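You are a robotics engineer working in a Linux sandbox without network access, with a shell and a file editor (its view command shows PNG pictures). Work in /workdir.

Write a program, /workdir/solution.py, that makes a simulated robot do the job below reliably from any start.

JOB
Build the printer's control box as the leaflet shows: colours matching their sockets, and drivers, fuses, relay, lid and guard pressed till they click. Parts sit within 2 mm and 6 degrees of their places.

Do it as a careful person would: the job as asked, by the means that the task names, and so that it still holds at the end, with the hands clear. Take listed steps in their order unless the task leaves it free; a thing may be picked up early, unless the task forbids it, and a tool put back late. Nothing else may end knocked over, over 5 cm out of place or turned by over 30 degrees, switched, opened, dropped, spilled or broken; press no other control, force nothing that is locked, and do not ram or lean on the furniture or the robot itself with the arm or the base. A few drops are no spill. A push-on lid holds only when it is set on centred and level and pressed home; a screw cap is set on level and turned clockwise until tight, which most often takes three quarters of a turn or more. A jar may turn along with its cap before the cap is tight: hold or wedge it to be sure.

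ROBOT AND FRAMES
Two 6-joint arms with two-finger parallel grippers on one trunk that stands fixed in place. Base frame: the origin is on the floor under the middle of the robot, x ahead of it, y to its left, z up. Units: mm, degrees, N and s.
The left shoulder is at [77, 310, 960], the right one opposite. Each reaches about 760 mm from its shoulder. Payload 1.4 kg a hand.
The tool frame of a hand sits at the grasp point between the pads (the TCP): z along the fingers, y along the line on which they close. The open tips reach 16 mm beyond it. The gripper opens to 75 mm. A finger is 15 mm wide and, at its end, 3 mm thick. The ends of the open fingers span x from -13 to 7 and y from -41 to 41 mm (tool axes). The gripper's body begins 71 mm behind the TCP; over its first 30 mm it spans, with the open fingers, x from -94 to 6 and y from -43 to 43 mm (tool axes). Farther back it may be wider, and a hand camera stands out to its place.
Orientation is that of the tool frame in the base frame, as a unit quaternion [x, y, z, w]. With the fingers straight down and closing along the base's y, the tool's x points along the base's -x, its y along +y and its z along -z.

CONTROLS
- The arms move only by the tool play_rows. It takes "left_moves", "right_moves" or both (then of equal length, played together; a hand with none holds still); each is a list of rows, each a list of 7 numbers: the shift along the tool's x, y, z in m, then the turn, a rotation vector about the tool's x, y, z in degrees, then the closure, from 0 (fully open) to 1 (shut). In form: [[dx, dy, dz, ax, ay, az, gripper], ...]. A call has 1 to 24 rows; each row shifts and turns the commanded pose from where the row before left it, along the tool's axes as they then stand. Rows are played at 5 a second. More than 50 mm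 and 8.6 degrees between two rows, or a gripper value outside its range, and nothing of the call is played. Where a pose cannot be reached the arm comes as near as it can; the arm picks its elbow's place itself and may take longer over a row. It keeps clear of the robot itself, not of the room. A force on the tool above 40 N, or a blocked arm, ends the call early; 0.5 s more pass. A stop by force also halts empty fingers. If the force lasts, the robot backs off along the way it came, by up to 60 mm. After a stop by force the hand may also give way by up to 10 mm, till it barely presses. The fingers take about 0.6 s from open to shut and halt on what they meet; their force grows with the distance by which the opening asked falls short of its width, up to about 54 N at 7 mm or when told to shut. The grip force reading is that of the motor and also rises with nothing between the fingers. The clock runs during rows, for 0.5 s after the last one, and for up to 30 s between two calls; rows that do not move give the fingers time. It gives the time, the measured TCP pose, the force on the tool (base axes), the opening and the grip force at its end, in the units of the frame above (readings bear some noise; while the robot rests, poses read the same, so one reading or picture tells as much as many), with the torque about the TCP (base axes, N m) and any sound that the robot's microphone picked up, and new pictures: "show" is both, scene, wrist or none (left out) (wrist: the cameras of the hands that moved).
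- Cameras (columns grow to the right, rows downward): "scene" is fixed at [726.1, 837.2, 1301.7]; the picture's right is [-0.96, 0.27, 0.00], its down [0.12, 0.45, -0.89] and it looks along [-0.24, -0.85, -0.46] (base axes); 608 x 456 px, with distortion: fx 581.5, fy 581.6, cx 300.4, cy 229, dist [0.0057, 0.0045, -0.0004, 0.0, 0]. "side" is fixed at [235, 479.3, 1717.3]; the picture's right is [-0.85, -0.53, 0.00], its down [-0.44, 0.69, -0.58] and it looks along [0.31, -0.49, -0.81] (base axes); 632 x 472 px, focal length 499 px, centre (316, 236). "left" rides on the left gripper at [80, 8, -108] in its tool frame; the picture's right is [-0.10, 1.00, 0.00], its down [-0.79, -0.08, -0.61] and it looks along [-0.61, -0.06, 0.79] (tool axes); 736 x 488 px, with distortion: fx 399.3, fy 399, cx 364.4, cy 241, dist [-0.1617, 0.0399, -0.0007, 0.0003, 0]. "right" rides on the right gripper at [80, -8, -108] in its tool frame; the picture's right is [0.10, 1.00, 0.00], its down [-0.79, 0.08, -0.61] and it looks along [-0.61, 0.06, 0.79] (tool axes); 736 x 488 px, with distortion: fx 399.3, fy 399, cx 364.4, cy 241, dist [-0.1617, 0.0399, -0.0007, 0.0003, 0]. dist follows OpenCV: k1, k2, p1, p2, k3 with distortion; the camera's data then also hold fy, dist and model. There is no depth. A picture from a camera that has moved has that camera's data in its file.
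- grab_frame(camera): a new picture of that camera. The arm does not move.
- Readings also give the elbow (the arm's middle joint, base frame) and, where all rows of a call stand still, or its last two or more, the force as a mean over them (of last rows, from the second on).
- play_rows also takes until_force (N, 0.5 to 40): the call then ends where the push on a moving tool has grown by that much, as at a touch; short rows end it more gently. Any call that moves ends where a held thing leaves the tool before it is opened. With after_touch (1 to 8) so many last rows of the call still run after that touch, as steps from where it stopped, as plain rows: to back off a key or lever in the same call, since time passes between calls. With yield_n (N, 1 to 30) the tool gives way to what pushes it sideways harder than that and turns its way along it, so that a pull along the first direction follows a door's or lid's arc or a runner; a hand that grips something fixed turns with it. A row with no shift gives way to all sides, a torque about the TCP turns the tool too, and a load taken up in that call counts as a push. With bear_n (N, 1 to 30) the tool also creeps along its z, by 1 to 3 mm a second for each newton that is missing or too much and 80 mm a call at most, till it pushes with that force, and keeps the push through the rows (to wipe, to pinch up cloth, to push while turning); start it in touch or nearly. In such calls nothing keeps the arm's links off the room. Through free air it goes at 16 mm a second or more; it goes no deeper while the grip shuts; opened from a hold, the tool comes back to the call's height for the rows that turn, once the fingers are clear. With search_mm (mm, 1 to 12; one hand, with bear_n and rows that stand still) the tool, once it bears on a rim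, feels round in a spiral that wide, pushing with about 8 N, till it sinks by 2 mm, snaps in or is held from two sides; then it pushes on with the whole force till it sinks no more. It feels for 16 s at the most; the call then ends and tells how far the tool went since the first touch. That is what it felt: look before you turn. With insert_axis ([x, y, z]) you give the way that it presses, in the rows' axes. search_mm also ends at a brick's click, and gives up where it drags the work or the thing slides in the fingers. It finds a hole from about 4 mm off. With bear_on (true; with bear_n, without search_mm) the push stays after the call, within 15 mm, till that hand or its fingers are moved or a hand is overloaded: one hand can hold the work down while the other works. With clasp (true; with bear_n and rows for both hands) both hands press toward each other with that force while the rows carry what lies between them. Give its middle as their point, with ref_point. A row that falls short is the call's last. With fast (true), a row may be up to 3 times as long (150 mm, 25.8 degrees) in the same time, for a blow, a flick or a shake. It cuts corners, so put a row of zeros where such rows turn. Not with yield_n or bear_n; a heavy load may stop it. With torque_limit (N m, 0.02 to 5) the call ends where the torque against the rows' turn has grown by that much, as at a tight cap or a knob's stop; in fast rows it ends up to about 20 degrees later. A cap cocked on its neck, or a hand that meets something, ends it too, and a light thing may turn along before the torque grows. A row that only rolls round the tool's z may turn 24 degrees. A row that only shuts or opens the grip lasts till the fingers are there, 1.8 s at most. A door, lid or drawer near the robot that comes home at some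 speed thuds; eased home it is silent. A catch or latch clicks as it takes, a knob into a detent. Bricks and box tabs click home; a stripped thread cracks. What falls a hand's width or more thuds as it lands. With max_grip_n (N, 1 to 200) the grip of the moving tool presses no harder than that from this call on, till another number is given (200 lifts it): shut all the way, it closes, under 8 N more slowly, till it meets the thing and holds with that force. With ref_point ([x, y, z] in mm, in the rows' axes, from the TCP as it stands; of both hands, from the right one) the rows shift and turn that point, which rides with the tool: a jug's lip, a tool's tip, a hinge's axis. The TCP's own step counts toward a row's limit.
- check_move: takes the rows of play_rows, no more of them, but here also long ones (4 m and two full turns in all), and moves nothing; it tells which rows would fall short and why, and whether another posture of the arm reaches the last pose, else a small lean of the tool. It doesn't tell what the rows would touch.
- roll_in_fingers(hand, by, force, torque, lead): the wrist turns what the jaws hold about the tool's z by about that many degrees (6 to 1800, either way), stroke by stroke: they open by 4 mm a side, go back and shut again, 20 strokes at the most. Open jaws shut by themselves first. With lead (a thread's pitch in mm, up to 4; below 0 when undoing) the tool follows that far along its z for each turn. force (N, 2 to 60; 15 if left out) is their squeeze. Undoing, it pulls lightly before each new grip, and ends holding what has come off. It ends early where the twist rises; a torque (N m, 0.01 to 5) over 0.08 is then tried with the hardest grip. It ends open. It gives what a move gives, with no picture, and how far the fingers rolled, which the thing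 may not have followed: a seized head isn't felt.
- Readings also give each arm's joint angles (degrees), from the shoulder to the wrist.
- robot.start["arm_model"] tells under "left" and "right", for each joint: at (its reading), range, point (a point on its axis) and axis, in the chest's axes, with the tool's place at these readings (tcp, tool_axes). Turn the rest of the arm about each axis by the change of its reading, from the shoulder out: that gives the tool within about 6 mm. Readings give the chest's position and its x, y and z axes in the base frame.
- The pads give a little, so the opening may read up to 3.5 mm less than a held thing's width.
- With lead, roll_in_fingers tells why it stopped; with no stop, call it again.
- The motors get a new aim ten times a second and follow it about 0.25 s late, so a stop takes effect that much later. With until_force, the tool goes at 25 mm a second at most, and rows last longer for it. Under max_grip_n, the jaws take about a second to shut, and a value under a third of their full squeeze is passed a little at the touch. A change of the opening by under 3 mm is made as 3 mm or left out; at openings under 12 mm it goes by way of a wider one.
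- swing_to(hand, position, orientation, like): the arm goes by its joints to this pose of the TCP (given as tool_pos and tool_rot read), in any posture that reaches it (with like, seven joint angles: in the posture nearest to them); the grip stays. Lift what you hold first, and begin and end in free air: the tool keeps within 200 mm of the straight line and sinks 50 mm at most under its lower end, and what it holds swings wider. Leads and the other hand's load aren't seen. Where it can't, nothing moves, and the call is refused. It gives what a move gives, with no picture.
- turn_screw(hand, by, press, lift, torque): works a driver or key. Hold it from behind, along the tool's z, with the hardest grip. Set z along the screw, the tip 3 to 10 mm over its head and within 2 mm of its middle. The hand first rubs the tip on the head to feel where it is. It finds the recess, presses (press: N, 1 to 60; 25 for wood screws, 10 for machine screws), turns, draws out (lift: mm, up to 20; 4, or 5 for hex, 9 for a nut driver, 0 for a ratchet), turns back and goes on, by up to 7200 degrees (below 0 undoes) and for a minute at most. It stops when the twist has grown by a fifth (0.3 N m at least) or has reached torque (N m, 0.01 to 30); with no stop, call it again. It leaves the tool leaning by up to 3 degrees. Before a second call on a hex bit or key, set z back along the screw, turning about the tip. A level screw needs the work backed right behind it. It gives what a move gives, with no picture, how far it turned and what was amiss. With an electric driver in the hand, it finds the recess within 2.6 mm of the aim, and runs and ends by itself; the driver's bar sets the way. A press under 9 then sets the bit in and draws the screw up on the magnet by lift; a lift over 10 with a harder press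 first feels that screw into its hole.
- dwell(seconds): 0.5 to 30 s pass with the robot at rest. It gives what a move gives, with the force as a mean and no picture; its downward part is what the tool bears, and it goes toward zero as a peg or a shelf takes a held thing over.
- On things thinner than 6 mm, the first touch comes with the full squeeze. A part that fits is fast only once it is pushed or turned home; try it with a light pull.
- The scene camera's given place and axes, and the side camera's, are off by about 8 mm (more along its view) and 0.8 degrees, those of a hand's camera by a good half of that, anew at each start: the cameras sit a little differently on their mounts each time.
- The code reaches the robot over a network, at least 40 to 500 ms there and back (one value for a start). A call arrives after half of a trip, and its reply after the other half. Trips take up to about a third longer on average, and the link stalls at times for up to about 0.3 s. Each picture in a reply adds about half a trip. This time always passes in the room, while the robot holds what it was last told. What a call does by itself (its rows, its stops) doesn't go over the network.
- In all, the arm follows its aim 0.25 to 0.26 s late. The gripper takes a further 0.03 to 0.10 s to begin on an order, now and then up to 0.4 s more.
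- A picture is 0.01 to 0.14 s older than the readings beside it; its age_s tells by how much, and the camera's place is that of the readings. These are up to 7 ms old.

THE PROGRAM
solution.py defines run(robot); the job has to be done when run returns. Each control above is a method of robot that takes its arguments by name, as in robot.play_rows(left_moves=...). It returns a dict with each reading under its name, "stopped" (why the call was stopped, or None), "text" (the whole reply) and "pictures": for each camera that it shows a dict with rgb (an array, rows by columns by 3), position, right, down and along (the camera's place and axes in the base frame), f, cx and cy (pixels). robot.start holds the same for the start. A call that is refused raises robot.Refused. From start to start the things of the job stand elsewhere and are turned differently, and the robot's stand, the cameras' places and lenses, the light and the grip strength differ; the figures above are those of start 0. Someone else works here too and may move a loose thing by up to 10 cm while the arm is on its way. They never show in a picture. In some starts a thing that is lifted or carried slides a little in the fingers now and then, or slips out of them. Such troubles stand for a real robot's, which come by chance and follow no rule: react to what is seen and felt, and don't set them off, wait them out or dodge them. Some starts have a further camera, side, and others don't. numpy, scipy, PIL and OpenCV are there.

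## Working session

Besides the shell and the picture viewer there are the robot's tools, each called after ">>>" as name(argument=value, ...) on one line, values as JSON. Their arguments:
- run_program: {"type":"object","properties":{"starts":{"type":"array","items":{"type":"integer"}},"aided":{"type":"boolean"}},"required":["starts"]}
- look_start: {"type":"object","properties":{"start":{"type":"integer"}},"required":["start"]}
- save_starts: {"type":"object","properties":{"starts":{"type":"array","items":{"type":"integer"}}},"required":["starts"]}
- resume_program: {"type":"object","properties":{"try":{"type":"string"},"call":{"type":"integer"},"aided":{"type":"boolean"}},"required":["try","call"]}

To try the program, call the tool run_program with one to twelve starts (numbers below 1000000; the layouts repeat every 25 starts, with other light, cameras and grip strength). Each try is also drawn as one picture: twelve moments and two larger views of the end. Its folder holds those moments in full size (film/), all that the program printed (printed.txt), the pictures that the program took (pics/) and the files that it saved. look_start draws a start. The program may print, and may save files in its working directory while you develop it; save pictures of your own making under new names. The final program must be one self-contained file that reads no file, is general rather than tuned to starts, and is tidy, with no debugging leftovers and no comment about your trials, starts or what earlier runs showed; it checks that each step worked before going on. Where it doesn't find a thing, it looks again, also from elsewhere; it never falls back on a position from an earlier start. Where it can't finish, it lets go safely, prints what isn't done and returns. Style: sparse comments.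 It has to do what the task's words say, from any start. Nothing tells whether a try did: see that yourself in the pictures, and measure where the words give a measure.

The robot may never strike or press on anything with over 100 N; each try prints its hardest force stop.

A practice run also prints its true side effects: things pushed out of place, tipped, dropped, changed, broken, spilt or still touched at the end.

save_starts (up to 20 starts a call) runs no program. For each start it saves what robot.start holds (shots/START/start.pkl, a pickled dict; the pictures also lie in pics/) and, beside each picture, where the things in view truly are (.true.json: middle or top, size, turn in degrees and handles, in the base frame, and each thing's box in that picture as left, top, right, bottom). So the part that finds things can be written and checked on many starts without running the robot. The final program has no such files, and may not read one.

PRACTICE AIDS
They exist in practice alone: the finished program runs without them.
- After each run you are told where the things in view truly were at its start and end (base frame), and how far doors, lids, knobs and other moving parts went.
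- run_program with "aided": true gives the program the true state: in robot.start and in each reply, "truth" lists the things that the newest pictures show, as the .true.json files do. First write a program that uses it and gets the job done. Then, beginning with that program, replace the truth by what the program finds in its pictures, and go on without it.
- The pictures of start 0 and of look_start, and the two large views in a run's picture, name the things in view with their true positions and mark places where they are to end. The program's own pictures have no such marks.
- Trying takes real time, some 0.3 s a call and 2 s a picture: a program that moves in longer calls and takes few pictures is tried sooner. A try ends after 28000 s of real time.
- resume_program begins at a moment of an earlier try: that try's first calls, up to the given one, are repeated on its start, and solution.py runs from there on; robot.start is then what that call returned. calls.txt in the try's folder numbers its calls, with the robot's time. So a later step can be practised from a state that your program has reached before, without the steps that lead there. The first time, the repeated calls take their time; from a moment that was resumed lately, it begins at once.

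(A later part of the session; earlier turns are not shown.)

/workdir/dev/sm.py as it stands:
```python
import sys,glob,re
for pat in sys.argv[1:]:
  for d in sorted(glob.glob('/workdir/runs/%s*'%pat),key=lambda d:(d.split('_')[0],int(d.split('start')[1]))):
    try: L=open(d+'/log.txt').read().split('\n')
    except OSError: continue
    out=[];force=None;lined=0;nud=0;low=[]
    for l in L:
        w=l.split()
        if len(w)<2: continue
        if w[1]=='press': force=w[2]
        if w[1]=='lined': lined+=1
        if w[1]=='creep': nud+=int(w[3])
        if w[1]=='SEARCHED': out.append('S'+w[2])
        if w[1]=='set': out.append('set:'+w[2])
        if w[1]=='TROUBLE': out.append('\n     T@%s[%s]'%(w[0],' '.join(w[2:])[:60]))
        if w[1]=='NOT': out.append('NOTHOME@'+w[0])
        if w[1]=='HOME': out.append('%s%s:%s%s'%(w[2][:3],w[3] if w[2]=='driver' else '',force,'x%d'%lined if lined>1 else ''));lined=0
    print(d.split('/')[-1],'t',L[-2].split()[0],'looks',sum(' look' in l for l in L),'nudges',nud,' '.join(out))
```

>>> run_program(starts=[45,46,47,48,49,50,51,52,53,54,55,56])

```text
start 45: the program ran to its end; ended at 1088 s after 402 calls; force stops 0; side effects: none; picture: runs/046_start45/film.png
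truly, at the start (base frame, mm): controller case middle [506.0, 57.0, 761.0], turned 158.0 degrees; main board middle [430.0, 250.0, 765.0], turned -87.0 degrees; case fan middle [415.0, -333.0, 759.0], turned 97.0 degrees; stepper driver middle [387.0, 388.0, 765.0], turned -87.0 degrees; stepper driver middle [389.0, 346.0, 765.0], turned -87.0 degrees; stepper driver middle [451.0, 392.0, 765.0], turned -87.0 degrees; stepper driver middle [454.0, 350.0, 765.0], turned -87.0 degrees; blade fuse middle [384.0, 436.0, 764.0], turned -87.0 degrees; blade fuse middle [449.0, 440.0, 764.0], turned -87.0 degrees; relay middle [428.0, -249.0, 762.0], turned -140.0 degrees; case lid middle [430.0, -120.0, 781.0], turned -91.0 degrees; fan guard middle [492.0, -242.0, 758.0], turned 149.0 degrees; board tray middle [420.0, 328.0, 755.0], turned -87.0 degrees; lid tray middle [423.0, -198.0, 754.0], turned -91.0 degrees; brass insert middle [580.0, 390.0, 772.0], slid to 0.0 (shut 0.0, open 3.0); sensor block middle [580.0, 390.0, 761.0], turned -82.0 degrees
truly, at the end (base frame, mm): controller case middle [361.0, 52.0, 761.0], turned -91.0 degrees; main board middle [361.0, 52.0, 772.0], turned -91.0 degrees; case fan middle [361.0, 51.0, 811.0], turned -1.0 degrees; stepper driver middle [382.0, 39.0, 776.0], turned -91.0 degrees; stepper driver middle [381.0, 15.0, 776.0], turned -91.0 degrees; stepper driver middle [382.0, 87.0, 776.0], turned -91.0 degrees; stepper driver middle [382.0, 63.0, 776.0], turned -91.0 degrees; blade fuse middle [342.0, 90.0, 774.0], turned -91.0 degrees; blade fuse middle [341.0, 72.0, 774.0], turned -91.0 degrees; relay middle [340.0, 20.0, 776.0], turned 89.0 degrees; case lid middle [361.0, 52.0, 795.0], turned -91.0 degrees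; fan guard middle [361.0, 52.0, 821.0], turned 179.0 degrees; board tray middle [420.0, 328.0, 755.0], turned -86.0 degrees; red lead middle [433.0, -470.0, 752.0]; green lead middle [433.0, -538.0, 752.0]; lid tray middle [423.0, -198.0, 754.0], turned -91.0 degrees
truly, parts that move: brass insert slides from 0 (shut) to 3 (open) mm: 0 at the start, 0 to 0 on the way, 0 at the end; test fan turns from 0 (shut) to 360 (open) degrees: 0 at the start, 0 to 0 on the way, 0 at the end
The control box is built.
t 1087.3

start 46: the program ran to its end; ended at 1097 s after 451 calls; force stops 0; side effects: none; picture: runs/046_start46/film.png
truly, at the start (base frame, mm): controller case middle [438.0, 4.0, 761.0], turned 96.0 degrees; main board middle [443.0, 222.0, 765.0], turned -89.0 degrees; case fan middle [363.0, -398.0, 759.0], turned 142.0 degrees; stepper driver middle [407.0, 361.0, 765.0], turned -89.0 degrees; stepper driver middle [407.0, 319.0, 765.0], turned -89.0 degrees; stepper driver middle [472.0, 362.0, 765.0], turned -89.0 degrees; stepper driver middle [472.0, 320.0, 765.0], turned -89.0 degrees; blade fuse middle [406.0, 409.0, 764.0], turned -89.0 degrees; blade fuse middle [471.0, 410.0, 764.0], turned -89.0 degrees; relay middle [529.0, -366.0, 758.0], turned 84.0 degrees; case lid middle [381.0, -226.0, 781.0], turned -78.0 degrees; fan guard middle [434.0, -377.0, 758.0], turned -24.0 degrees; board tray middle [437.0, 300.0, 755.0], turned -89.0 degrees; brass insert middle [580.0, 340.0, 772.0], slid to 0.0 (shut 0.0, open 3.0); sensor block middle [580.0, 340.0, 761.0], turned -82.0 degrees; lid tray middle [400.0, -266.0, 754.0], turned -91.0 degrees
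truly, at the end (base frame, mm): controller case middle [383.0, 17.0, 761.0], turned -115.0 degrees; main board middle [382.0, 17.0, 772.0], turned -115.0 degrees; case fan middle [382.0, 17.0, 811.0], turned 155.0 degrees; stepper driver middle [406.0, 19.0, 776.0], turned -115.0 degrees; stepper driver middle [386.0, -25.0, 776.0], turned -115.0 degrees; stepper driver middle [417.0, 41.0, 776.0], turned -116.0 degrees; stepper driver middle [397.0, -3.0, 777.0], turned -116.0 degrees; blade fuse middle [381.0, 60.0, 774.0], turned -116.0 degrees; blade fuse middle [373.0, 44.0, 774.0], turned -116.0 degrees; relay middle [351.0, -3.0, 776.0], turned 65.0 degrees; case lid middle [383.0, 17.0, 795.0], turned -115.0 degrees; fan guard middle [383.0, 17.0, 821.0], turned -116.0 degrees; board tray middle [437.0, 300.0, 755.0], turned -89.0 degrees; lid tray middle [400.0, -266.0, 754.0], turned -91.0 degrees; red lead middle [433.0, -520.0, 752.0]; green lead middle [433.0, -588.0, 752.0]
truly, parts that move: brass insert slides from 0 (shut) to 3 (open) mm: 0 at the start, 0 to 0 on the way, 0 at the end
Again with the relay: the relay is not where it was.
Again with the relay: the relay is not where it was.
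The control box is built.
t 1096.5

start 47: the program ran to its end; ended at 1094 s after 465 calls; force stops 0; side effects: none; picture: runs/046_start47/film.png
truly, at the start (base frame, mm): controller case middle [623.0, 58.0, 761.0], turned 72.0 degrees; main board middle [501.0, 260.0, 765.0], turned -89.0 degrees; case fan middle [461.0, -336.0, 759.0], turned 78.0 degrees; stepper driver middle [465.0, 400.0, 765.0], turned -89.0 degrees; stepper driver middle [465.0, 358.0, 765.0], turned -89.0 degrees; stepper driver middle [530.0, 400.0, 765.0], turned -89.0 degrees; stepper driver middle [530.0, 358.0, 765.0], turned -89.0 degrees; blade fuse middle [464.0, 447.0, 764.0], turned -89.0 degrees; blade fuse middle [529.0, 448.0, 764.0], turned -89.0 degrees; relay middle [496.0, -391.0, 758.0], turned -177.0 degrees; case lid middle [525.0, -214.0, 781.0], turned 7.0 degrees; fan guard middle [556.0, -322.0, 758.0], turned 52.0 degrees; red lead middle [533.0, -470.0, 752.0]; green lead middle [533.0, -538.0, 752.0]; board tray middle [495.0, 338.0, 755.0], turned -89.0 degrees; blue lead middle [533.0, -606.0, 752.0]
truly, at the end (base frame, mm): controller case middle [444.0, 27.0, 761.0], turned -90.0 degrees; main board middle [443.0, 28.0, 772.0], turned -90.0 degrees; case fan middle [443.0, 27.0, 811.0], turned 90.0 degrees; stepper driver middle [465.0, 63.0, 776.0], turned -90.0 degrees; stepper driver middle [464.0, 39.0, 776.0], turned -90.0 degrees; stepper driver middle [464.0, 15.0, 776.0], turned -90.0 degrees; stepper driver middle [464.0, -9.0, 776.0], turned -90.0 degrees; blade fuse middle [424.0, 66.0, 774.0], turned -90.0 degrees; blade fuse middle [424.0, 48.0, 774.0], turned -91.0 degrees; relay middle [423.0, -4.0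, 776.0], turned 90.0 degrees; case lid middle [444.0, 27.0, 795.0], turned 90.0 degrees; fan guard middle [444.0, 27.0, 821.0], turned 0.0 degrees; board tray middle [494.0, 337.0, 755.0], turned -89.0 degrees; red lead middle [533.0, -470.0, 752.0]; green lead middle [533.0, -538.0, 752.0]; lid tray middle [518.0, -215.0, 754.0], turned -90.0 degrees
truly, parts that move: brass insert slides from 0 (shut) to 3 (open) mm: 0 at the start, 0 to 0 on the way, 0 at the end
The control box is built.
t 1093.6

start 48: the program ran to its end; ended at 1026 s after 391 calls; force stops 0; side effects: none; picture: runs/046_start48/film.png
truly, at the start (base frame, mm): controller case middle [546.0, -96.0, 761.0], turned -15.0 degrees; main board middle [450.0, 106.0, 765.0], turned -91.0 degrees; case fan middle [414.0, -445.0, 759.0], turned -132.0 degrees; stepper driver middle [418.0, 247.0, 765.0], turned -91.0 degrees; stepper driver middle [418.0, 205.0, 765.0], turned -91.0 degrees; stepper driver middle [483.0, 245.0, 765.0], turned -91.0 degrees; stepper driver middle [483.0, 203.0, 765.0], turned -91.0 degrees; blade fuse middle [420.0, 294.0, 764.0], turned -91.0 degrees; blade fuse middle [485.0, 293.0, 764.0], turned -91.0 degrees; relay middle [585.0, -549.0, 758.0], turned 55.0 degrees; case lid middle [473.0, -287.0, 781.0], turned -90.0 degrees; fan guard middle [514.0, -425.0, 758.0], turned -85.0 degrees; lid tray middle [468.0, -365.0, 754.0], turned -90.0 degrees; board tray middle [447.0, 184.0, 755.0], turned -91.0 degrees; soldering iron middle [725.0, -340.0, 789.0], turned -90.0 degrees; soldering iron cord middle [706.0, -278.0, 756.0]
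truly, at the end (base frame, mm): controller case middle [397.0, -56.0, 761.0], turned -89.0 degrees; main board middle [397.0, -57.0, 772.0], turned -89.0 degrees; case fan middle [397.0, -56.0, 811.0], turned -89.0 degrees; stepper driver middle [418.0, -68.0, 776.0], turned -89.0 degrees; stepper driver middle [418.0, -92.0, 776.0], turned -89.0 degrees; stepper driver middle [418.0, -44.0, 776.0], turned -89.0 degrees; stepper driver middle [417.0, -20.0, 776.0], turned -89.0 degrees; blade fuse middle [376.0, -19.0, 774.0], turned -89.0 degrees; blade fuse middle [376.0, -37.0, 774.0], turned -89.0 degrees; relay middle [377.0, -89.0, 776.0], turned -89.0 degrees; case lid middle [397.0, -56.0, 795.0], turned -89.0 degrees; fan guard middle [397.0, -56.0, 821.0], turned 1.0 degrees; lid tray middle [468.0, -365.0, 754.0], turned -90.0 degrees; board tray middle [447.0, 184.0, 755.0], turned -91.0 degrees; red lead middle [483.0, -620.0, 752.0]; battery cell middle [610.0, 390.0, 759.0], turned 0.0 degrees
truly, parts that move: brass insert slides from 0 (shut) to 3 (open) mm: 0 at the start, 0 to 0 on the way, 0 at the end
Again with the relay: the relay is not where it was.
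Again with the relay: a pose is out of reach.
The control box is built.
t 1026.2

start 49: the program ran to its end; ended at 1012 s after 464 calls; force stops 0; side effects: none; picture: runs/046_start49/film.png
truly, at the start (base frame, mm): controller case middle [449.0, 8.0, 761.0], turned -37.0 degrees; main board middle [476.0, 251.0, 765.0], turned -95.0 degrees; case fan middle [517.0, -362.0, 759.0], turned 69.0 degrees; stepper driver middle [452.0, 393.0, 765.0], turned -95.0 degrees; stepper driver middle [449.0, 351.0, 765.0], turned -95.0 degrees; stepper driver middle [517.0, 388.0, 765.0], turned -95.0 degrees; stepper driver middle [514.0, 346.0, 765.0], turned -95.0 degrees; blade fuse middle [456.0, 441.0, 764.0], turned -95.0 degrees; blade fuse middle [521.0, 435.0, 764.0], turned -95.0 degrees; relay middle [445.0, -347.0, 762.0], turned -130.0 degrees; case lid middle [478.0, -181.0, 781.0], turned -94.0 degrees; fan guard middle [440.0, -284.0, 758.0], turned 9.0 degrees; red lead middle [483.0, -470.0, 752.0]; green lead middle [483.0, -538.0, 752.0]; lid tray middle [468.0, -259.0, 754.0], turned -94.0 degrees; blue lead middle [483.0, -606.0, 752.0]
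truly, at the end (base frame, mm): controller case middle [412.0, 35.0, 761.0], turned -89.0 degrees; main board middle [412.0, 36.0, 772.0], turned -89.0 degrees; case fan middle [412.0, 35.0, 811.0], turned 1.0 degrees; stepper driver middle [432.0, 72.0, 776.0], turned -89.0 degrees; stepper driver middle [432.0, 48.0, 776.0], turned -89.0 degrees; stepper driver middle [433.0, 24.0, 776.0], turned -89.0 degrees; stepper driver middle [433.0, 0.0, 776.0], turned -89.0 degrees; blade fuse middle [391.0, 73.0, 774.0], turned -89.0 degrees; blade fuse middle [392.0, 55.0, 774.0], turned -89.0 degrees; relay middle [393.0, 4.0, 776.0], turned 91.0 degrees; case lid middle [412.0, 35.0, 795.0], turned -89.0 degrees; fan guard middle [412.0, 35.0, 821.0], turned 1.0 degrees; red lead middle [483.0, -470.0, 752.0]; board tray middle [477.0, 329.0, 755.0], turned -95.0 degrees; lid tray middle [468.0, -259.0, 754.0], turned -94.0 degrees; green lead middle [483.0, -538.0, 752.0]
truly, parts that move: brass insert slides from 0 (shut) to 3 (open) mm: 0 at the start, 0 to 0 on the way, 0 at the end
The control box is built.
t 1011.8

start 50: the program ran to its end; ended at 1073 s after 436 calls; force stops 1, the hardest at 40 N; side effects: none; picture: runs/046_start50/film.png
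truly, at the start (base frame, mm): controller case middle [602.0, -51.0, 761.0], turned -179.0 degrees; main board middle [539.0, 133.0, 765.0], turned -90.0 degrees; case fan middle [564.0, -421.0, 759.0], turned -38.0 degrees; stepper driver middle [505.0, 273.0, 765.0], turned -90.0 degrees; stepper driver middle [505.0, 231.0, 765.0], turned -90.0 degrees; stepper driver middle [570.0, 273.0, 765.0], turned -90.0 degrees; stepper driver middle [570.0, 231.0, 765.0], turned -90.0 degrees; blade fuse middle [506.0, 321.0, 764.0], turned -90.0 degrees; blade fuse middle [571.0, 321.0, 764.0], turned -90.0 degrees; relay middle [524.0, -511.0, 758.0], turned -102.0 degrees; case lid middle [529.0, -210.0, 781.0], turned -91.0 degrees; fan guard middle [560.0, -313.0, 758.0], turned -135.0 degrees; lid tray middle [523.0, -288.0, 754.0], turned -91.0 degrees; board tray middle [535.0, 211.0, 755.0], turned -90.0 degrees; battery cell middle [660.0, 440.0, 759.0], turned 0.0 degrees; battery cell middle [670.0, 475.0, 759.0], turned 0.0 degrees
truly, at the end (base frame, mm): controller case middle [469.0, -31.0, 761.0], turned -90.0 degrees; main board middle [469.0, -31.0, 772.0], turned -90.0 degrees; case fan middle [469.0, -31.0, 811.0], turned -90.0 degrees; stepper driver middle [490.0, -43.0, 776.0], turned -90.0 degrees; stepper driver middle [490.0, 5.0, 776.0], turned -90.0 degrees; stepper driver middle [490.0, -67.0, 776.0], turned -90.0 degrees; stepper driver middle [490.0, -19.0, 776.0], turned -90.0 degrees; blade fuse middle [449.0, 7.0, 774.0], turned -90.0 degrees; blade fuse middle [449.0, -11.0, 774.0], turned -90.0 degrees; relay middle [449.0, -63.0, 776.0], turned 90.0 degrees; case lid middle [469.0, -31.0, 795.0], turned -90.0 degrees; fan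 guard middle [469.0, -31.0, 821.0], turned 179.0 degrees; lid tray middle [523.0, -288.0, 754.0], turned -91.0 degrees; board tray middle [535.0, 211.0, 755.0], turned -90.0 degrees; red lead middle [533.0, -570.0, 752.0]; green lead middle [533.0, -638.0, 752.0]
truly, parts that move: brass insert slides from 0 (shut) to 3 (open) mm: 0 at the start, 0 to 0 on the way, 0 at the end
Again with the driver 1: the left arm was stopped: stopped in row 1 (left hand): the force on the tool passed its limit at 40 N (the readings are from after the stop); the commanded pose is now the measured one.
Again with the driver 1: the driver 1 is not where it was.
The control box is built.
t 1073.3

start 51: the program ran to its end; ended at 1041 s after 369 calls; force stops 0; side effects: none; picture: runs/046_start51/film.png
truly, at the start (base frame, mm): controller case middle [472.0, 55.0, 761.0], turned 102.0 degrees; main board middle [465.0, 253.0, 765.0], turned -93.0 degrees; case fan middle [420.0, -242.0, 759.0], turned -91.0 degrees; stepper driver middle [437.0, 394.0, 765.0], turned -93.0 degrees; stepper driver middle [435.0, 352.0, 765.0], turned -93.0 degrees; stepper driver middle [501.0, 391.0, 765.0], turned -93.0 degrees; stepper driver middle [500.0, 349.0, 765.0], turned -93.0 degrees; blade fuse middle [439.0, 442.0, 764.0], turned -93.0 degrees; blade fuse middle [504.0, 439.0, 764.0], turned -93.0 degrees; relay middle [458.0, -344.0, 762.0], turned 104.0 degrees; case lid middle [453.0, -110.0, 781.0], turned 126.0 degrees; fan guard middle [467.0, -410.0, 754.0], turned -113.0 degrees; lid tray middle [461.0, -205.0, 754.0], turned -91.0 degrees; board tray middle [464.0, 331.0, 755.0], turned -93.0 degrees; battery cell middle [610.0, 540.0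, 759.0], turned 0.0 degrees; battery cell middle [620.0, 575.0, 759.0], turned 0.0 degrees
truly, at the end (base frame, mm): controller case middle [427.0, 55.0, 761.0], turned -60.0 degrees; main board middle [426.0, 55.0, 772.0], turned -60.0 degrees; case fan middle [426.0, 55.0, 811.0], turned -60.0 degrees; stepper driver middle [427.0, 96.0, 776.0], turned -61.0 degrees; stepper driver middle [451.0, 55.0, 776.0], turned -60.0 degrees; stepper driver middle [439.0, 75.0, 776.0], turned -60.0 degrees; stepper driver middle [463.0, 34.0, 776.0], turned -60.0 degrees; blade fuse middle [390.0, 78.0, 774.0], turned -61.0 degrees; blade fuse middle [399.0, 62.0, 774.0], turned -60.0 degrees; relay middle [425.0, 17.0, 776.0], turned 120.0 degrees; case lid middle [427.0, 55.0, 795.0], turned 120.0 degrees; fan guard middle [427.0, 55.0, 821.0], turned -61.0 degrees; board tray middle [463.0, 331.0, 755.0], turned -92.0 degrees; red lead middle [483.0, -470.0, 752.0]; green lead middle [483.0, -538.0, 752.0]; lid tray middle [461.0, -205.0, 754.0], turned -91.0 degrees
truly, parts that move: brass insert slides from 0 (shut) to 3 (open) mm: 0 at the start, 0 to 0 on the way, 0 at the end
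Again with the fan: the fan is not where it was.
The control box is built.
t 1040.5

start 52: the program ran to its end; ended at 1023 s after 436 calls; force stops 0; side effects: none; picture: runs/046_start52/film.png
truly, at the start (base frame, mm): controller case middle [567.0, 1.0, 761.0], turned -83.0 degrees; main board middle [518.0, 208.0, 765.0], turned -88.0 degrees; case fan middle [478.0, -303.0, 759.0], turned -90.0 degrees; stepper driver middle [478.0, 347.0, 765.0], turned -88.0 degrees; stepper driver middle [480.0, 305.0, 765.0], turned -88.0 degrees; stepper driver middle [543.0, 349.0, 765.0], turned -88.0 degrees; stepper driver middle [545.0, 307.0, 765.0], turned -88.0 degrees; blade fuse middle [476.0, 394.0, 764.0], turned -88.0 degrees; blade fuse middle [541.0, 397.0, 764.0], turned -88.0 degrees; relay middle [542.0, -440.0, 758.0], turned 168.0 degrees; case lid middle [556.0, -204.0, 781.0], turned -95.0 degrees; fan guard middle [489.0, -368.0, 758.0], turned 8.0 degrees; red lead middle [533.0, -520.0, 752.0]; green lead middle [533.0, -588.0, 752.0]; lid tray middle [518.0, -265.0, 754.0], turned -90.0 degrees; blue lead middle [533.0, -656.0, 752.0]
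truly, at the end (base frame, mm): controller case middle [456.0, 35.0, 761.0], turned -88.0 degrees; main board middle [456.0, 34.0, 772.0], turned -88.0 degrees; case fan middle [456.0, 34.0, 811.0], turned -88.0 degrees; stepper driver middle [477.0, 47.0, 776.0], turned -89.0 degrees; stepper driver middle [476.0, 71.0, 776.0], turned -89.0 degrees; stepper driver middle [479.0, -1.0, 776.0], turned -88.0 degrees; stepper driver middle [478.0, 23.0, 776.0], turned -89.0 degrees; blade fuse middle [435.0, 72.0, 774.0], turned -88.0 degrees; blade fuse middle [436.0, 54.0, 774.0], turned -88.0 degrees; relay middle [437.0, 2.0, 776.0], turned 92.0 degrees; case lid middle [456.0, 35.0, 795.0], turned -88.0 degrees; fan guard middle [456.0, 35.0, 821.0], turned 2.0 degrees; lid tray middle [518.0, -265.0, 754.0], turned -90.0 degrees; board tray middle [510.0, 286.0, 755.0], turned -88.0 degrees; red lead middle [533.0, -520.0, 752.0]; green lead middle [533.0, -588.0, 752.0]
truly, parts that move: brass insert slides from 0 (shut) to 3 (open) mm: 0 at the start, 0 to 0 on the way, 0 at the end
Again with the relay: the relay is not where it was.
The control box is built.
t 1022.6

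start 53: the program ran to its end; ended at 1069 s after 405 calls; force stops 0; side effects: none; picture: runs/046_start53/film.png
truly, at the start (base frame, mm): controller case middle [398.0, 9.0, 761.0], turned 15.0 degrees; main board middle [431.0, 188.0, 765.0], turned -92.0 degrees; case fan middle [376.0, -298.0, 759.0], turned -92.0 degrees; stepper driver middle [402.0, 329.0, 765.0], turned -92.0 degrees; stepper driver middle [400.0, 287.0, 765.0], turned -92.0 degrees; stepper driver middle [467.0, 327.0, 765.0], turned -92.0 degrees; stepper driver middle [465.0, 285.0, 765.0], turned -92.0 degrees; blade fuse middle [404.0, 377.0, 764.0], turned -92.0 degrees; blade fuse middle [469.0, 374.0, 764.0], turned -92.0 degrees; relay middle [481.0, -391.0, 762.0], turned 153.0 degrees; case lid middle [426.0, -184.0, 781.0], turned -92.0 degrees; fan guard middle [478.0, -287.0, 758.0], turned 19.0 degrees; board tray middle [429.0, 266.0, 755.0], turned -92.0 degrees; lid tray middle [418.0, -262.0, 754.0], turned -92.0 degrees; brass insert middle [580.0, 340.0, 772.0], slid to 0.0 (shut 0.0, open 3.0); sensor block middle [580.0, 340.0, 761.0], turned -82.0 degrees
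truly, at the end (base frame, mm): controller case middle [372.0, 30.0, 761.0], turned -96.0 degrees; main board middle [372.0, 30.0, 772.0], turned -96.0 degrees; case fan middle [372.0, 30.0, 811.0], turned -6.0 degrees; stepper driver middle [397.0, 63.0, 776.0], turned -96.0 degrees; stepper driver middle [388.0, -8.0, 776.0], turned -96.0 degrees; stepper driver middle [394.0, 40.0, 776.0], turned -96.0 degrees; stepper driver middle [391.0, 16.0, 776.0], turned -96.0 degrees; blade fuse middle [356.0, 70.0, 774.0], turned -96.0 degrees; blade fuse middle [354.0, 52.0, 774.0], turned -96.0 degrees; relay middle [348.0, 0.0, 776.0], turned -97.0 degrees; case lid middle [372.0, 30.0, 795.0], turned -96.0 degrees; fan guard middle [372.0, 30.0, 821.0], turned 84.0 degrees; lid tray middle [418.0, -262.0, 754.0], turned -92.0 degrees; red lead middle [433.0, -520.0, 752.0]; board tray middle [429.0, 266.0, 755.0], turned -92.0 degrees; green lead middle [433.0, -588.0, 752.0]
truly, parts that move: brass insert slides from 0 (shut) to 3 (open) mm: 0 at the start, 0 to 0 on the way, 0 at the end
Again with the driver 2: the driver 2 is not where it was.
The control box is built.
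t 1068.6

start 54: the program ran to its end; ended at 1129 s after 517 calls; force stops 0; side effects: none; picture: runs/046_start54/film.png
truly, at the start (base frame, mm): controller case middle [611.0, -3.0, 761.0], turned 172.0 degrees; main board middle [533.0, 196.0, 765.0], turned -86.0 degrees; case fan middle [466.0, -396.0, 759.0], turned -164.0 degrees; stepper driver middle [489.0, 333.0, 765.0], turned -86.0 degrees; stepper driver middle [492.0, 291.0, 765.0], turned -86.0 degrees; stepper driver middle [554.0, 338.0, 765.0], turned -86.0 degrees; stepper driver middle [557.0, 296.0, 765.0], turned -86.0 degrees; blade fuse middle [486.0, 381.0, 764.0], turned -86.0 degrees; blade fuse middle [551.0, 385.0, 764.0], turned -86.0 degrees; relay middle [631.0, -351.0, 758.0], turned -66.0 degrees; case lid middle [510.0, -206.0, 781.0], turned -89.0 degrees; fan guard middle [548.0, -321.0, 758.0], turned -89.0 degrees; lid tray middle [507.0, -284.0, 754.0], turned -89.0 degrees; board tray middle [523.0, 273.0, 755.0], turned -86.0 degrees
truly, at the end (base frame, mm): controller case middle [456.0, 22.0, 761.0], turned -90.0 degrees; main board middle [456.0, 22.0, 772.0], turned -90.0 degrees; case fan middle [456.0, 22.0, 811.0], turned 179.0 degrees; stepper driver middle [477.0, 58.0, 776.0], turned -90.0 degrees; stepper driver middle [477.0, 34.0, 776.0], turned -91.0 degrees; stepper driver middle [477.0, 10.0, 776.0], turned -91.0 degrees; stepper driver middle [477.0, -14.0, 776.0], turned -90.0 degrees; blade fuse middle [436.0, 60.0, 774.0], turned -90.0 degrees; blade fuse middle [436.0, 42.0, 774.0], turned -91.0 degrees; relay middle [435.0, -10.0, 776.0], turned -91.0 degrees; case lid middle [456.0, 22.0, 795.0], turned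 -91.0 degrees; fan guard middle [456.0, 22.0, 821.0], turned -91.0 degrees; lid tray middle [507.0, -284.0, 754.0], turned -89.0 degrees; board tray middle [523.0, 273.0, 755.0], turned -86.0 degrees; red lead middle [533.0, -520.0, 752.0]; green lead middle [533.0, -588.0, 752.0]
truly, parts that move: brass insert slides from 0 (shut) to 3 (open) mm: 0 at the start, 0 to 0 on the way, 0 at the end
Again with the lid: the lid lies elsewhere.
The control box is built.
t 1129.1

start 55: the program ran to its end; ended at 1038 s after 428 calls; force stops 0; side effects: none; picture: runs/046_start55/film.png
truly, at the start (base frame, mm): controller case middle [404.0, 60.0, 761.0], turned 55.0 degrees; main board middle [422.0, 254.0, 765.0], turned -85.0 degrees; case fan middle [386.0, -328.0, 759.0], turned -93.0 degrees; stepper driver middle [375.0, 390.0, 765.0], turned -85.0 degrees; stepper driver middle [379.0, 349.0, 765.0], turned -85.0 degrees; stepper driver middle [439.0, 396.0, 765.0], turned -85.0 degrees; stepper driver middle [443.0, 354.0, 765.0], turned -85.0 degrees; blade fuse middle [370.0, 438.0, 764.0], turned -85.0 degrees; blade fuse middle [435.0, 444.0, 764.0], turned -85.0 degrees; relay middle [457.0, -401.0, 758.0], turned -171.0 degrees; case lid middle [377.0, -192.0, 781.0], turned -60.0 degrees; fan guard middle [450.0, -329.0, 758.0], turned -68.0 degrees; board tray middle [410.0, 331.0, 755.0], turned -85.0 degrees; lid tray middle [405.0, -209.0, 754.0], turned -89.0 degrees; brass insert middle [580.0, 390.0, 772.0], slid to 0.0 (shut 0.0, open 3.0); sensor block middle [580.0, 390.0, 761.0], turned -82.0 degrees
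truly, at the end (base frame, mm): controller case middle [357.0, 41.0, 761.0], turned -99.0 degrees; main board middle [357.0, 41.0, 772.0], turned -99.0 degrees; case fan middle [357.0, 41.0, 811.0], turned -99.0 degrees; stepper driver middle [376.0, 25.0, 776.0], turned -99.0 degrees; stepper driver middle [372.0, 2.0, 776.0], turned -99.0 degrees; stepper driver middle [383.0, 73.0, 776.0], turned -99.0 degrees; stepper driver middle [379.0, 49.0, 776.0], turned -99.0 degrees; blade fuse middle [344.0, 81.0, 774.0], turned -99.0 degrees; blade fuse middle [341.0, 63.0, 774.0], turned -99.0 degrees; relay middle [333.0, 12.0, 776.0], turned 81.0 degrees; case lid middle [357.0, 41.0, 795.0], turned -99.0 degrees; fan guard middle [357.0, 41.0, 821.0], turned -99.0 degrees; board tray middle [410.0, 331.0, 755.0], turned -85.0 degrees; red lead middle [433.0, -470.0, 752.0]; green lead middle [433.0, -538.0, 752.0]; lid tray middle [405.0, -210.0, 754.0], turned -89.0 degrees
truly, parts that move: brass insert slides from 0 (shut) to 3 (open) mm: 0 at the start, 0 to 0 on the way, 0 at the end; test fan turns from 0 (shut) to 360 (open) degrees: 0 at the start, 0 to 0 on the way, 0 at the end
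Again with the relay: the relay is not where it was.
The control box is built.
t 1038.0

start 56: the program ran to its end; ended at 1242 s after 479 calls; force stops 0; side effects: none; picture: runs/046_start56/film.png
truly, at the start (base frame, mm): controller case middle [411.0, -39.0, 761.0], turned -89.0 degrees; main board middle [387.0, 133.0, 765.0], turned -88.0 degrees; case fan middle [334.0, -430.0, 759.0], turned 150.0 degrees; stepper driver middle [347.0, 271.0, 765.0], turned -88.0 degrees; stepper driver middle [348.0, 229.0, 765.0], turned -88.0 degrees; stepper driver middle [412.0, 274.0, 765.0], turned -88.0 degrees; stepper driver middle [413.0, 232.0, 765.0], turned -88.0 degrees; blade fuse middle [345.0, 319.0, 764.0], turned -88.0 degrees; blade fuse middle [410.0, 321.0, 764.0], turned -88.0 degrees; relay middle [483.0, -507.0, 758.0], turned 98.0 degrees; case lid middle [384.0, -217.0, 781.0], turned 33.0 degrees; fan guard middle [361.0, -335.0, 758.0], turned -51.0 degrees; lid tray middle [370.0, -301.0, 754.0], turned -86.0 degrees; board tray middle [379.0, 210.0, 755.0], turned -88.0 degrees; soldering iron middle [625.0, -290.0, 789.0], turned -90.0 degrees; soldering iron cord middle [606.0, -228.0, 756.0]
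truly, at the end (base frame, mm): controller case middle [317.0, -33.0, 761.0], turned -87.0 degrees; main board middle [317.0, -34.0, 772.0], turned -87.0 degrees; case fan middle [317.0, -33.0, 811.0], turned -177.0 degrees; stepper driver middle [340.0, -68.0, 776.0], turned -87.0 degrees; stepper driver middle [339.0, -45.0, 776.0], turned -87.0 degrees; stepper driver middle [338.0, -21.0, 776.0], turned -88.0 degrees; stepper driver middle [337.0, 3.0, 776.0], turned -88.0 degrees; blade fuse middle [296.0, 4.0, 774.0], turned -87.0 degrees; blade fuse middle [296.0, -14.0, 774.0], turned -87.0 degrees; relay middle [299.0, -66.0, 776.0], turned 93.0 degrees; case lid middle [317.0, -33.0, 795.0], turned 93.0 degrees; fan guard middle [317.0, -33.0, 821.0], turned 92.0 degrees; lid tray middle [370.0, -301.0, 754.0], turned -86.0 degrees; red lead middle [383.0, -570.0, 752.0]; board tray middle [379.0, 210.0, 755.0], turned -88.0 degrees; red plug middle [474.0, -553.0, 755.0], turned 1.0 degrees
truly, parts that move: brass insert slides from 0 (shut) to 3 (open) mm: 0 at the start, 0 to 0 on the way, 0 at the end; test fan turns from 0 (shut) to 360 (open) degrees: 0 at the start, 0 to 0 on the way, 0 at the end; cell charger test button slides from 0 (shut) to 3 (open) mm: -0 at the start, -0 to -0 on the way, -0 at the end
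Again with the relay: the relay is not where it was.
The control box is built.
t 1241.5
```

```bash
cd /workdir; ls; python dev/sm.py 046 | head -150; wc -l src/*.py
```

```text
build.py
dev
pics
runs
shots
solution.py
src
start0
tools_list.py
v
046_start45 t 1079.1 looks 137 nudges 93 S185s set:case boa:2.5 dri1:21 dri2:15 dri3:18 dri4:21 red:21 yel:18 set:relay set:relay rel:18 lid:18 fan:3 gua:15
046_start46 t 1089.1 looks 149 nudges 107 S142s set:case boa:2.5 dri1:21 dri2:21 dri3:18 dri4:18 red:18 yel:18 
     T@703.6[the relay is not where it was] S8s 
     T@727.0[the relay is not where it was] S9s set:relay set:relay rel:21 lid:15 fan:4 gua:15
046_start47 t 1086.0 looks 143 nudges 138 S181s set:case set:case boa:2.5 dri1:18 dri2:21 dri3:15 dri4:15 red:21 yel:15 set:relay set:relay rel:21 lid:15 fan:3 gua:15
046_start48 t 1018.5 looks 135 nudges 83 S144s set:case boa:2.5 dri1:15 dri2:18 dri3:18 dri4:18 red:21 yel:15 
     T@660.6[the relay is not where it was] S8s 
     T@686.4[a pose is out of reach] set:relay set:relay rel:21 lid:15 fan:4 gua:18
046_start49 t 1004.3 looks 134 nudges 151 S139s set:case boa:2.5 dri1:15 dri2:15 dri3:15 dri4:15 red:15 yel:15 set:relay rel:21 lid:15x3 fan:3 gua:18
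046_start50 t 1066.1 looks 151 nudges 98 S206s set:case boa:2.5 
     T@332.8[the left arm was stopped: stopped in row 1 (left hand): the ] 
     T@339.1[the driver 1 is not where it was] S8s set:driver set:driver dri1:18 dri2:15 dri3:15 dri4:15 red:15 yel:15 set:relay rel:18 lid:18 fan:4 gua:15
046_start51 t 1032.1 looks 124 nudges 86 S169s set:case boa:2.5 dri1:18 dri2:18 dri3:18 dri4:11 red:18 yel:15 set:relay rel:18 lid:18 
     T@882.1[the fan is not where it was] S12s fan:3 gua:18
046_start52 t 1015.2 looks 141 nudges 119 S186s set:case boa:2.5 dri1:21 dri2:18 dri3:15 dri4:18 red:15 yel:18 
     T@668.6[the relay is not where it was] S9s set:relay set:relay rel:15 lid:15 fan:4 gua:15
046_start53 t 1060.6 looks 137 nudges 105 S161s set:case boa:2.5 dri1:15 
     T@344.4[the driver 2 is not where it was] S8s dri2:18 dri3:15 dri4:15 red:15 yel:15 set:relay set:relay rel:21 lid:18 fan:2.5 gua:15
046_start54 t 1121.7 looks 145 nudges 177 S195s set:case boa:2.5 dri1:21 dri2:15 dri3:15 dri4:11x3 red:18 yel:18 set:relay rel:21 
     T@929.9[the lid lies elsewhere] lid:11 fan:3 gua:15
046_start55 t 1030.3 looks 146 nudges 109 S135s set:case boa:2.5 dri1:18 dri2:15x3 dri3:15 dri4:15x2 red:18 yel:18 
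     T@652.5[the relay is not where it was] S9s set:relay set:relay rel:18 lid:21 fan:4 gua:18
046_start56 t 1233.7 looks 154 nudges 133 S283s set:case boa:3 dri1:15 dri2:21 dri3:18 dri4:15 red:15 yel:15 
     T@826.4[the relay is not where it was] S8s set:relay set:relay rel:21 lid:18 fan:4 gua:7
  176 src/a_geom.py
  279 src/b_vision.py
  118 src/c_parts.py
  277 src/d_world.py
  211 src/e_arm.py
  188 src/f_find.py
  655 src/g_job.py
 1904 total
```

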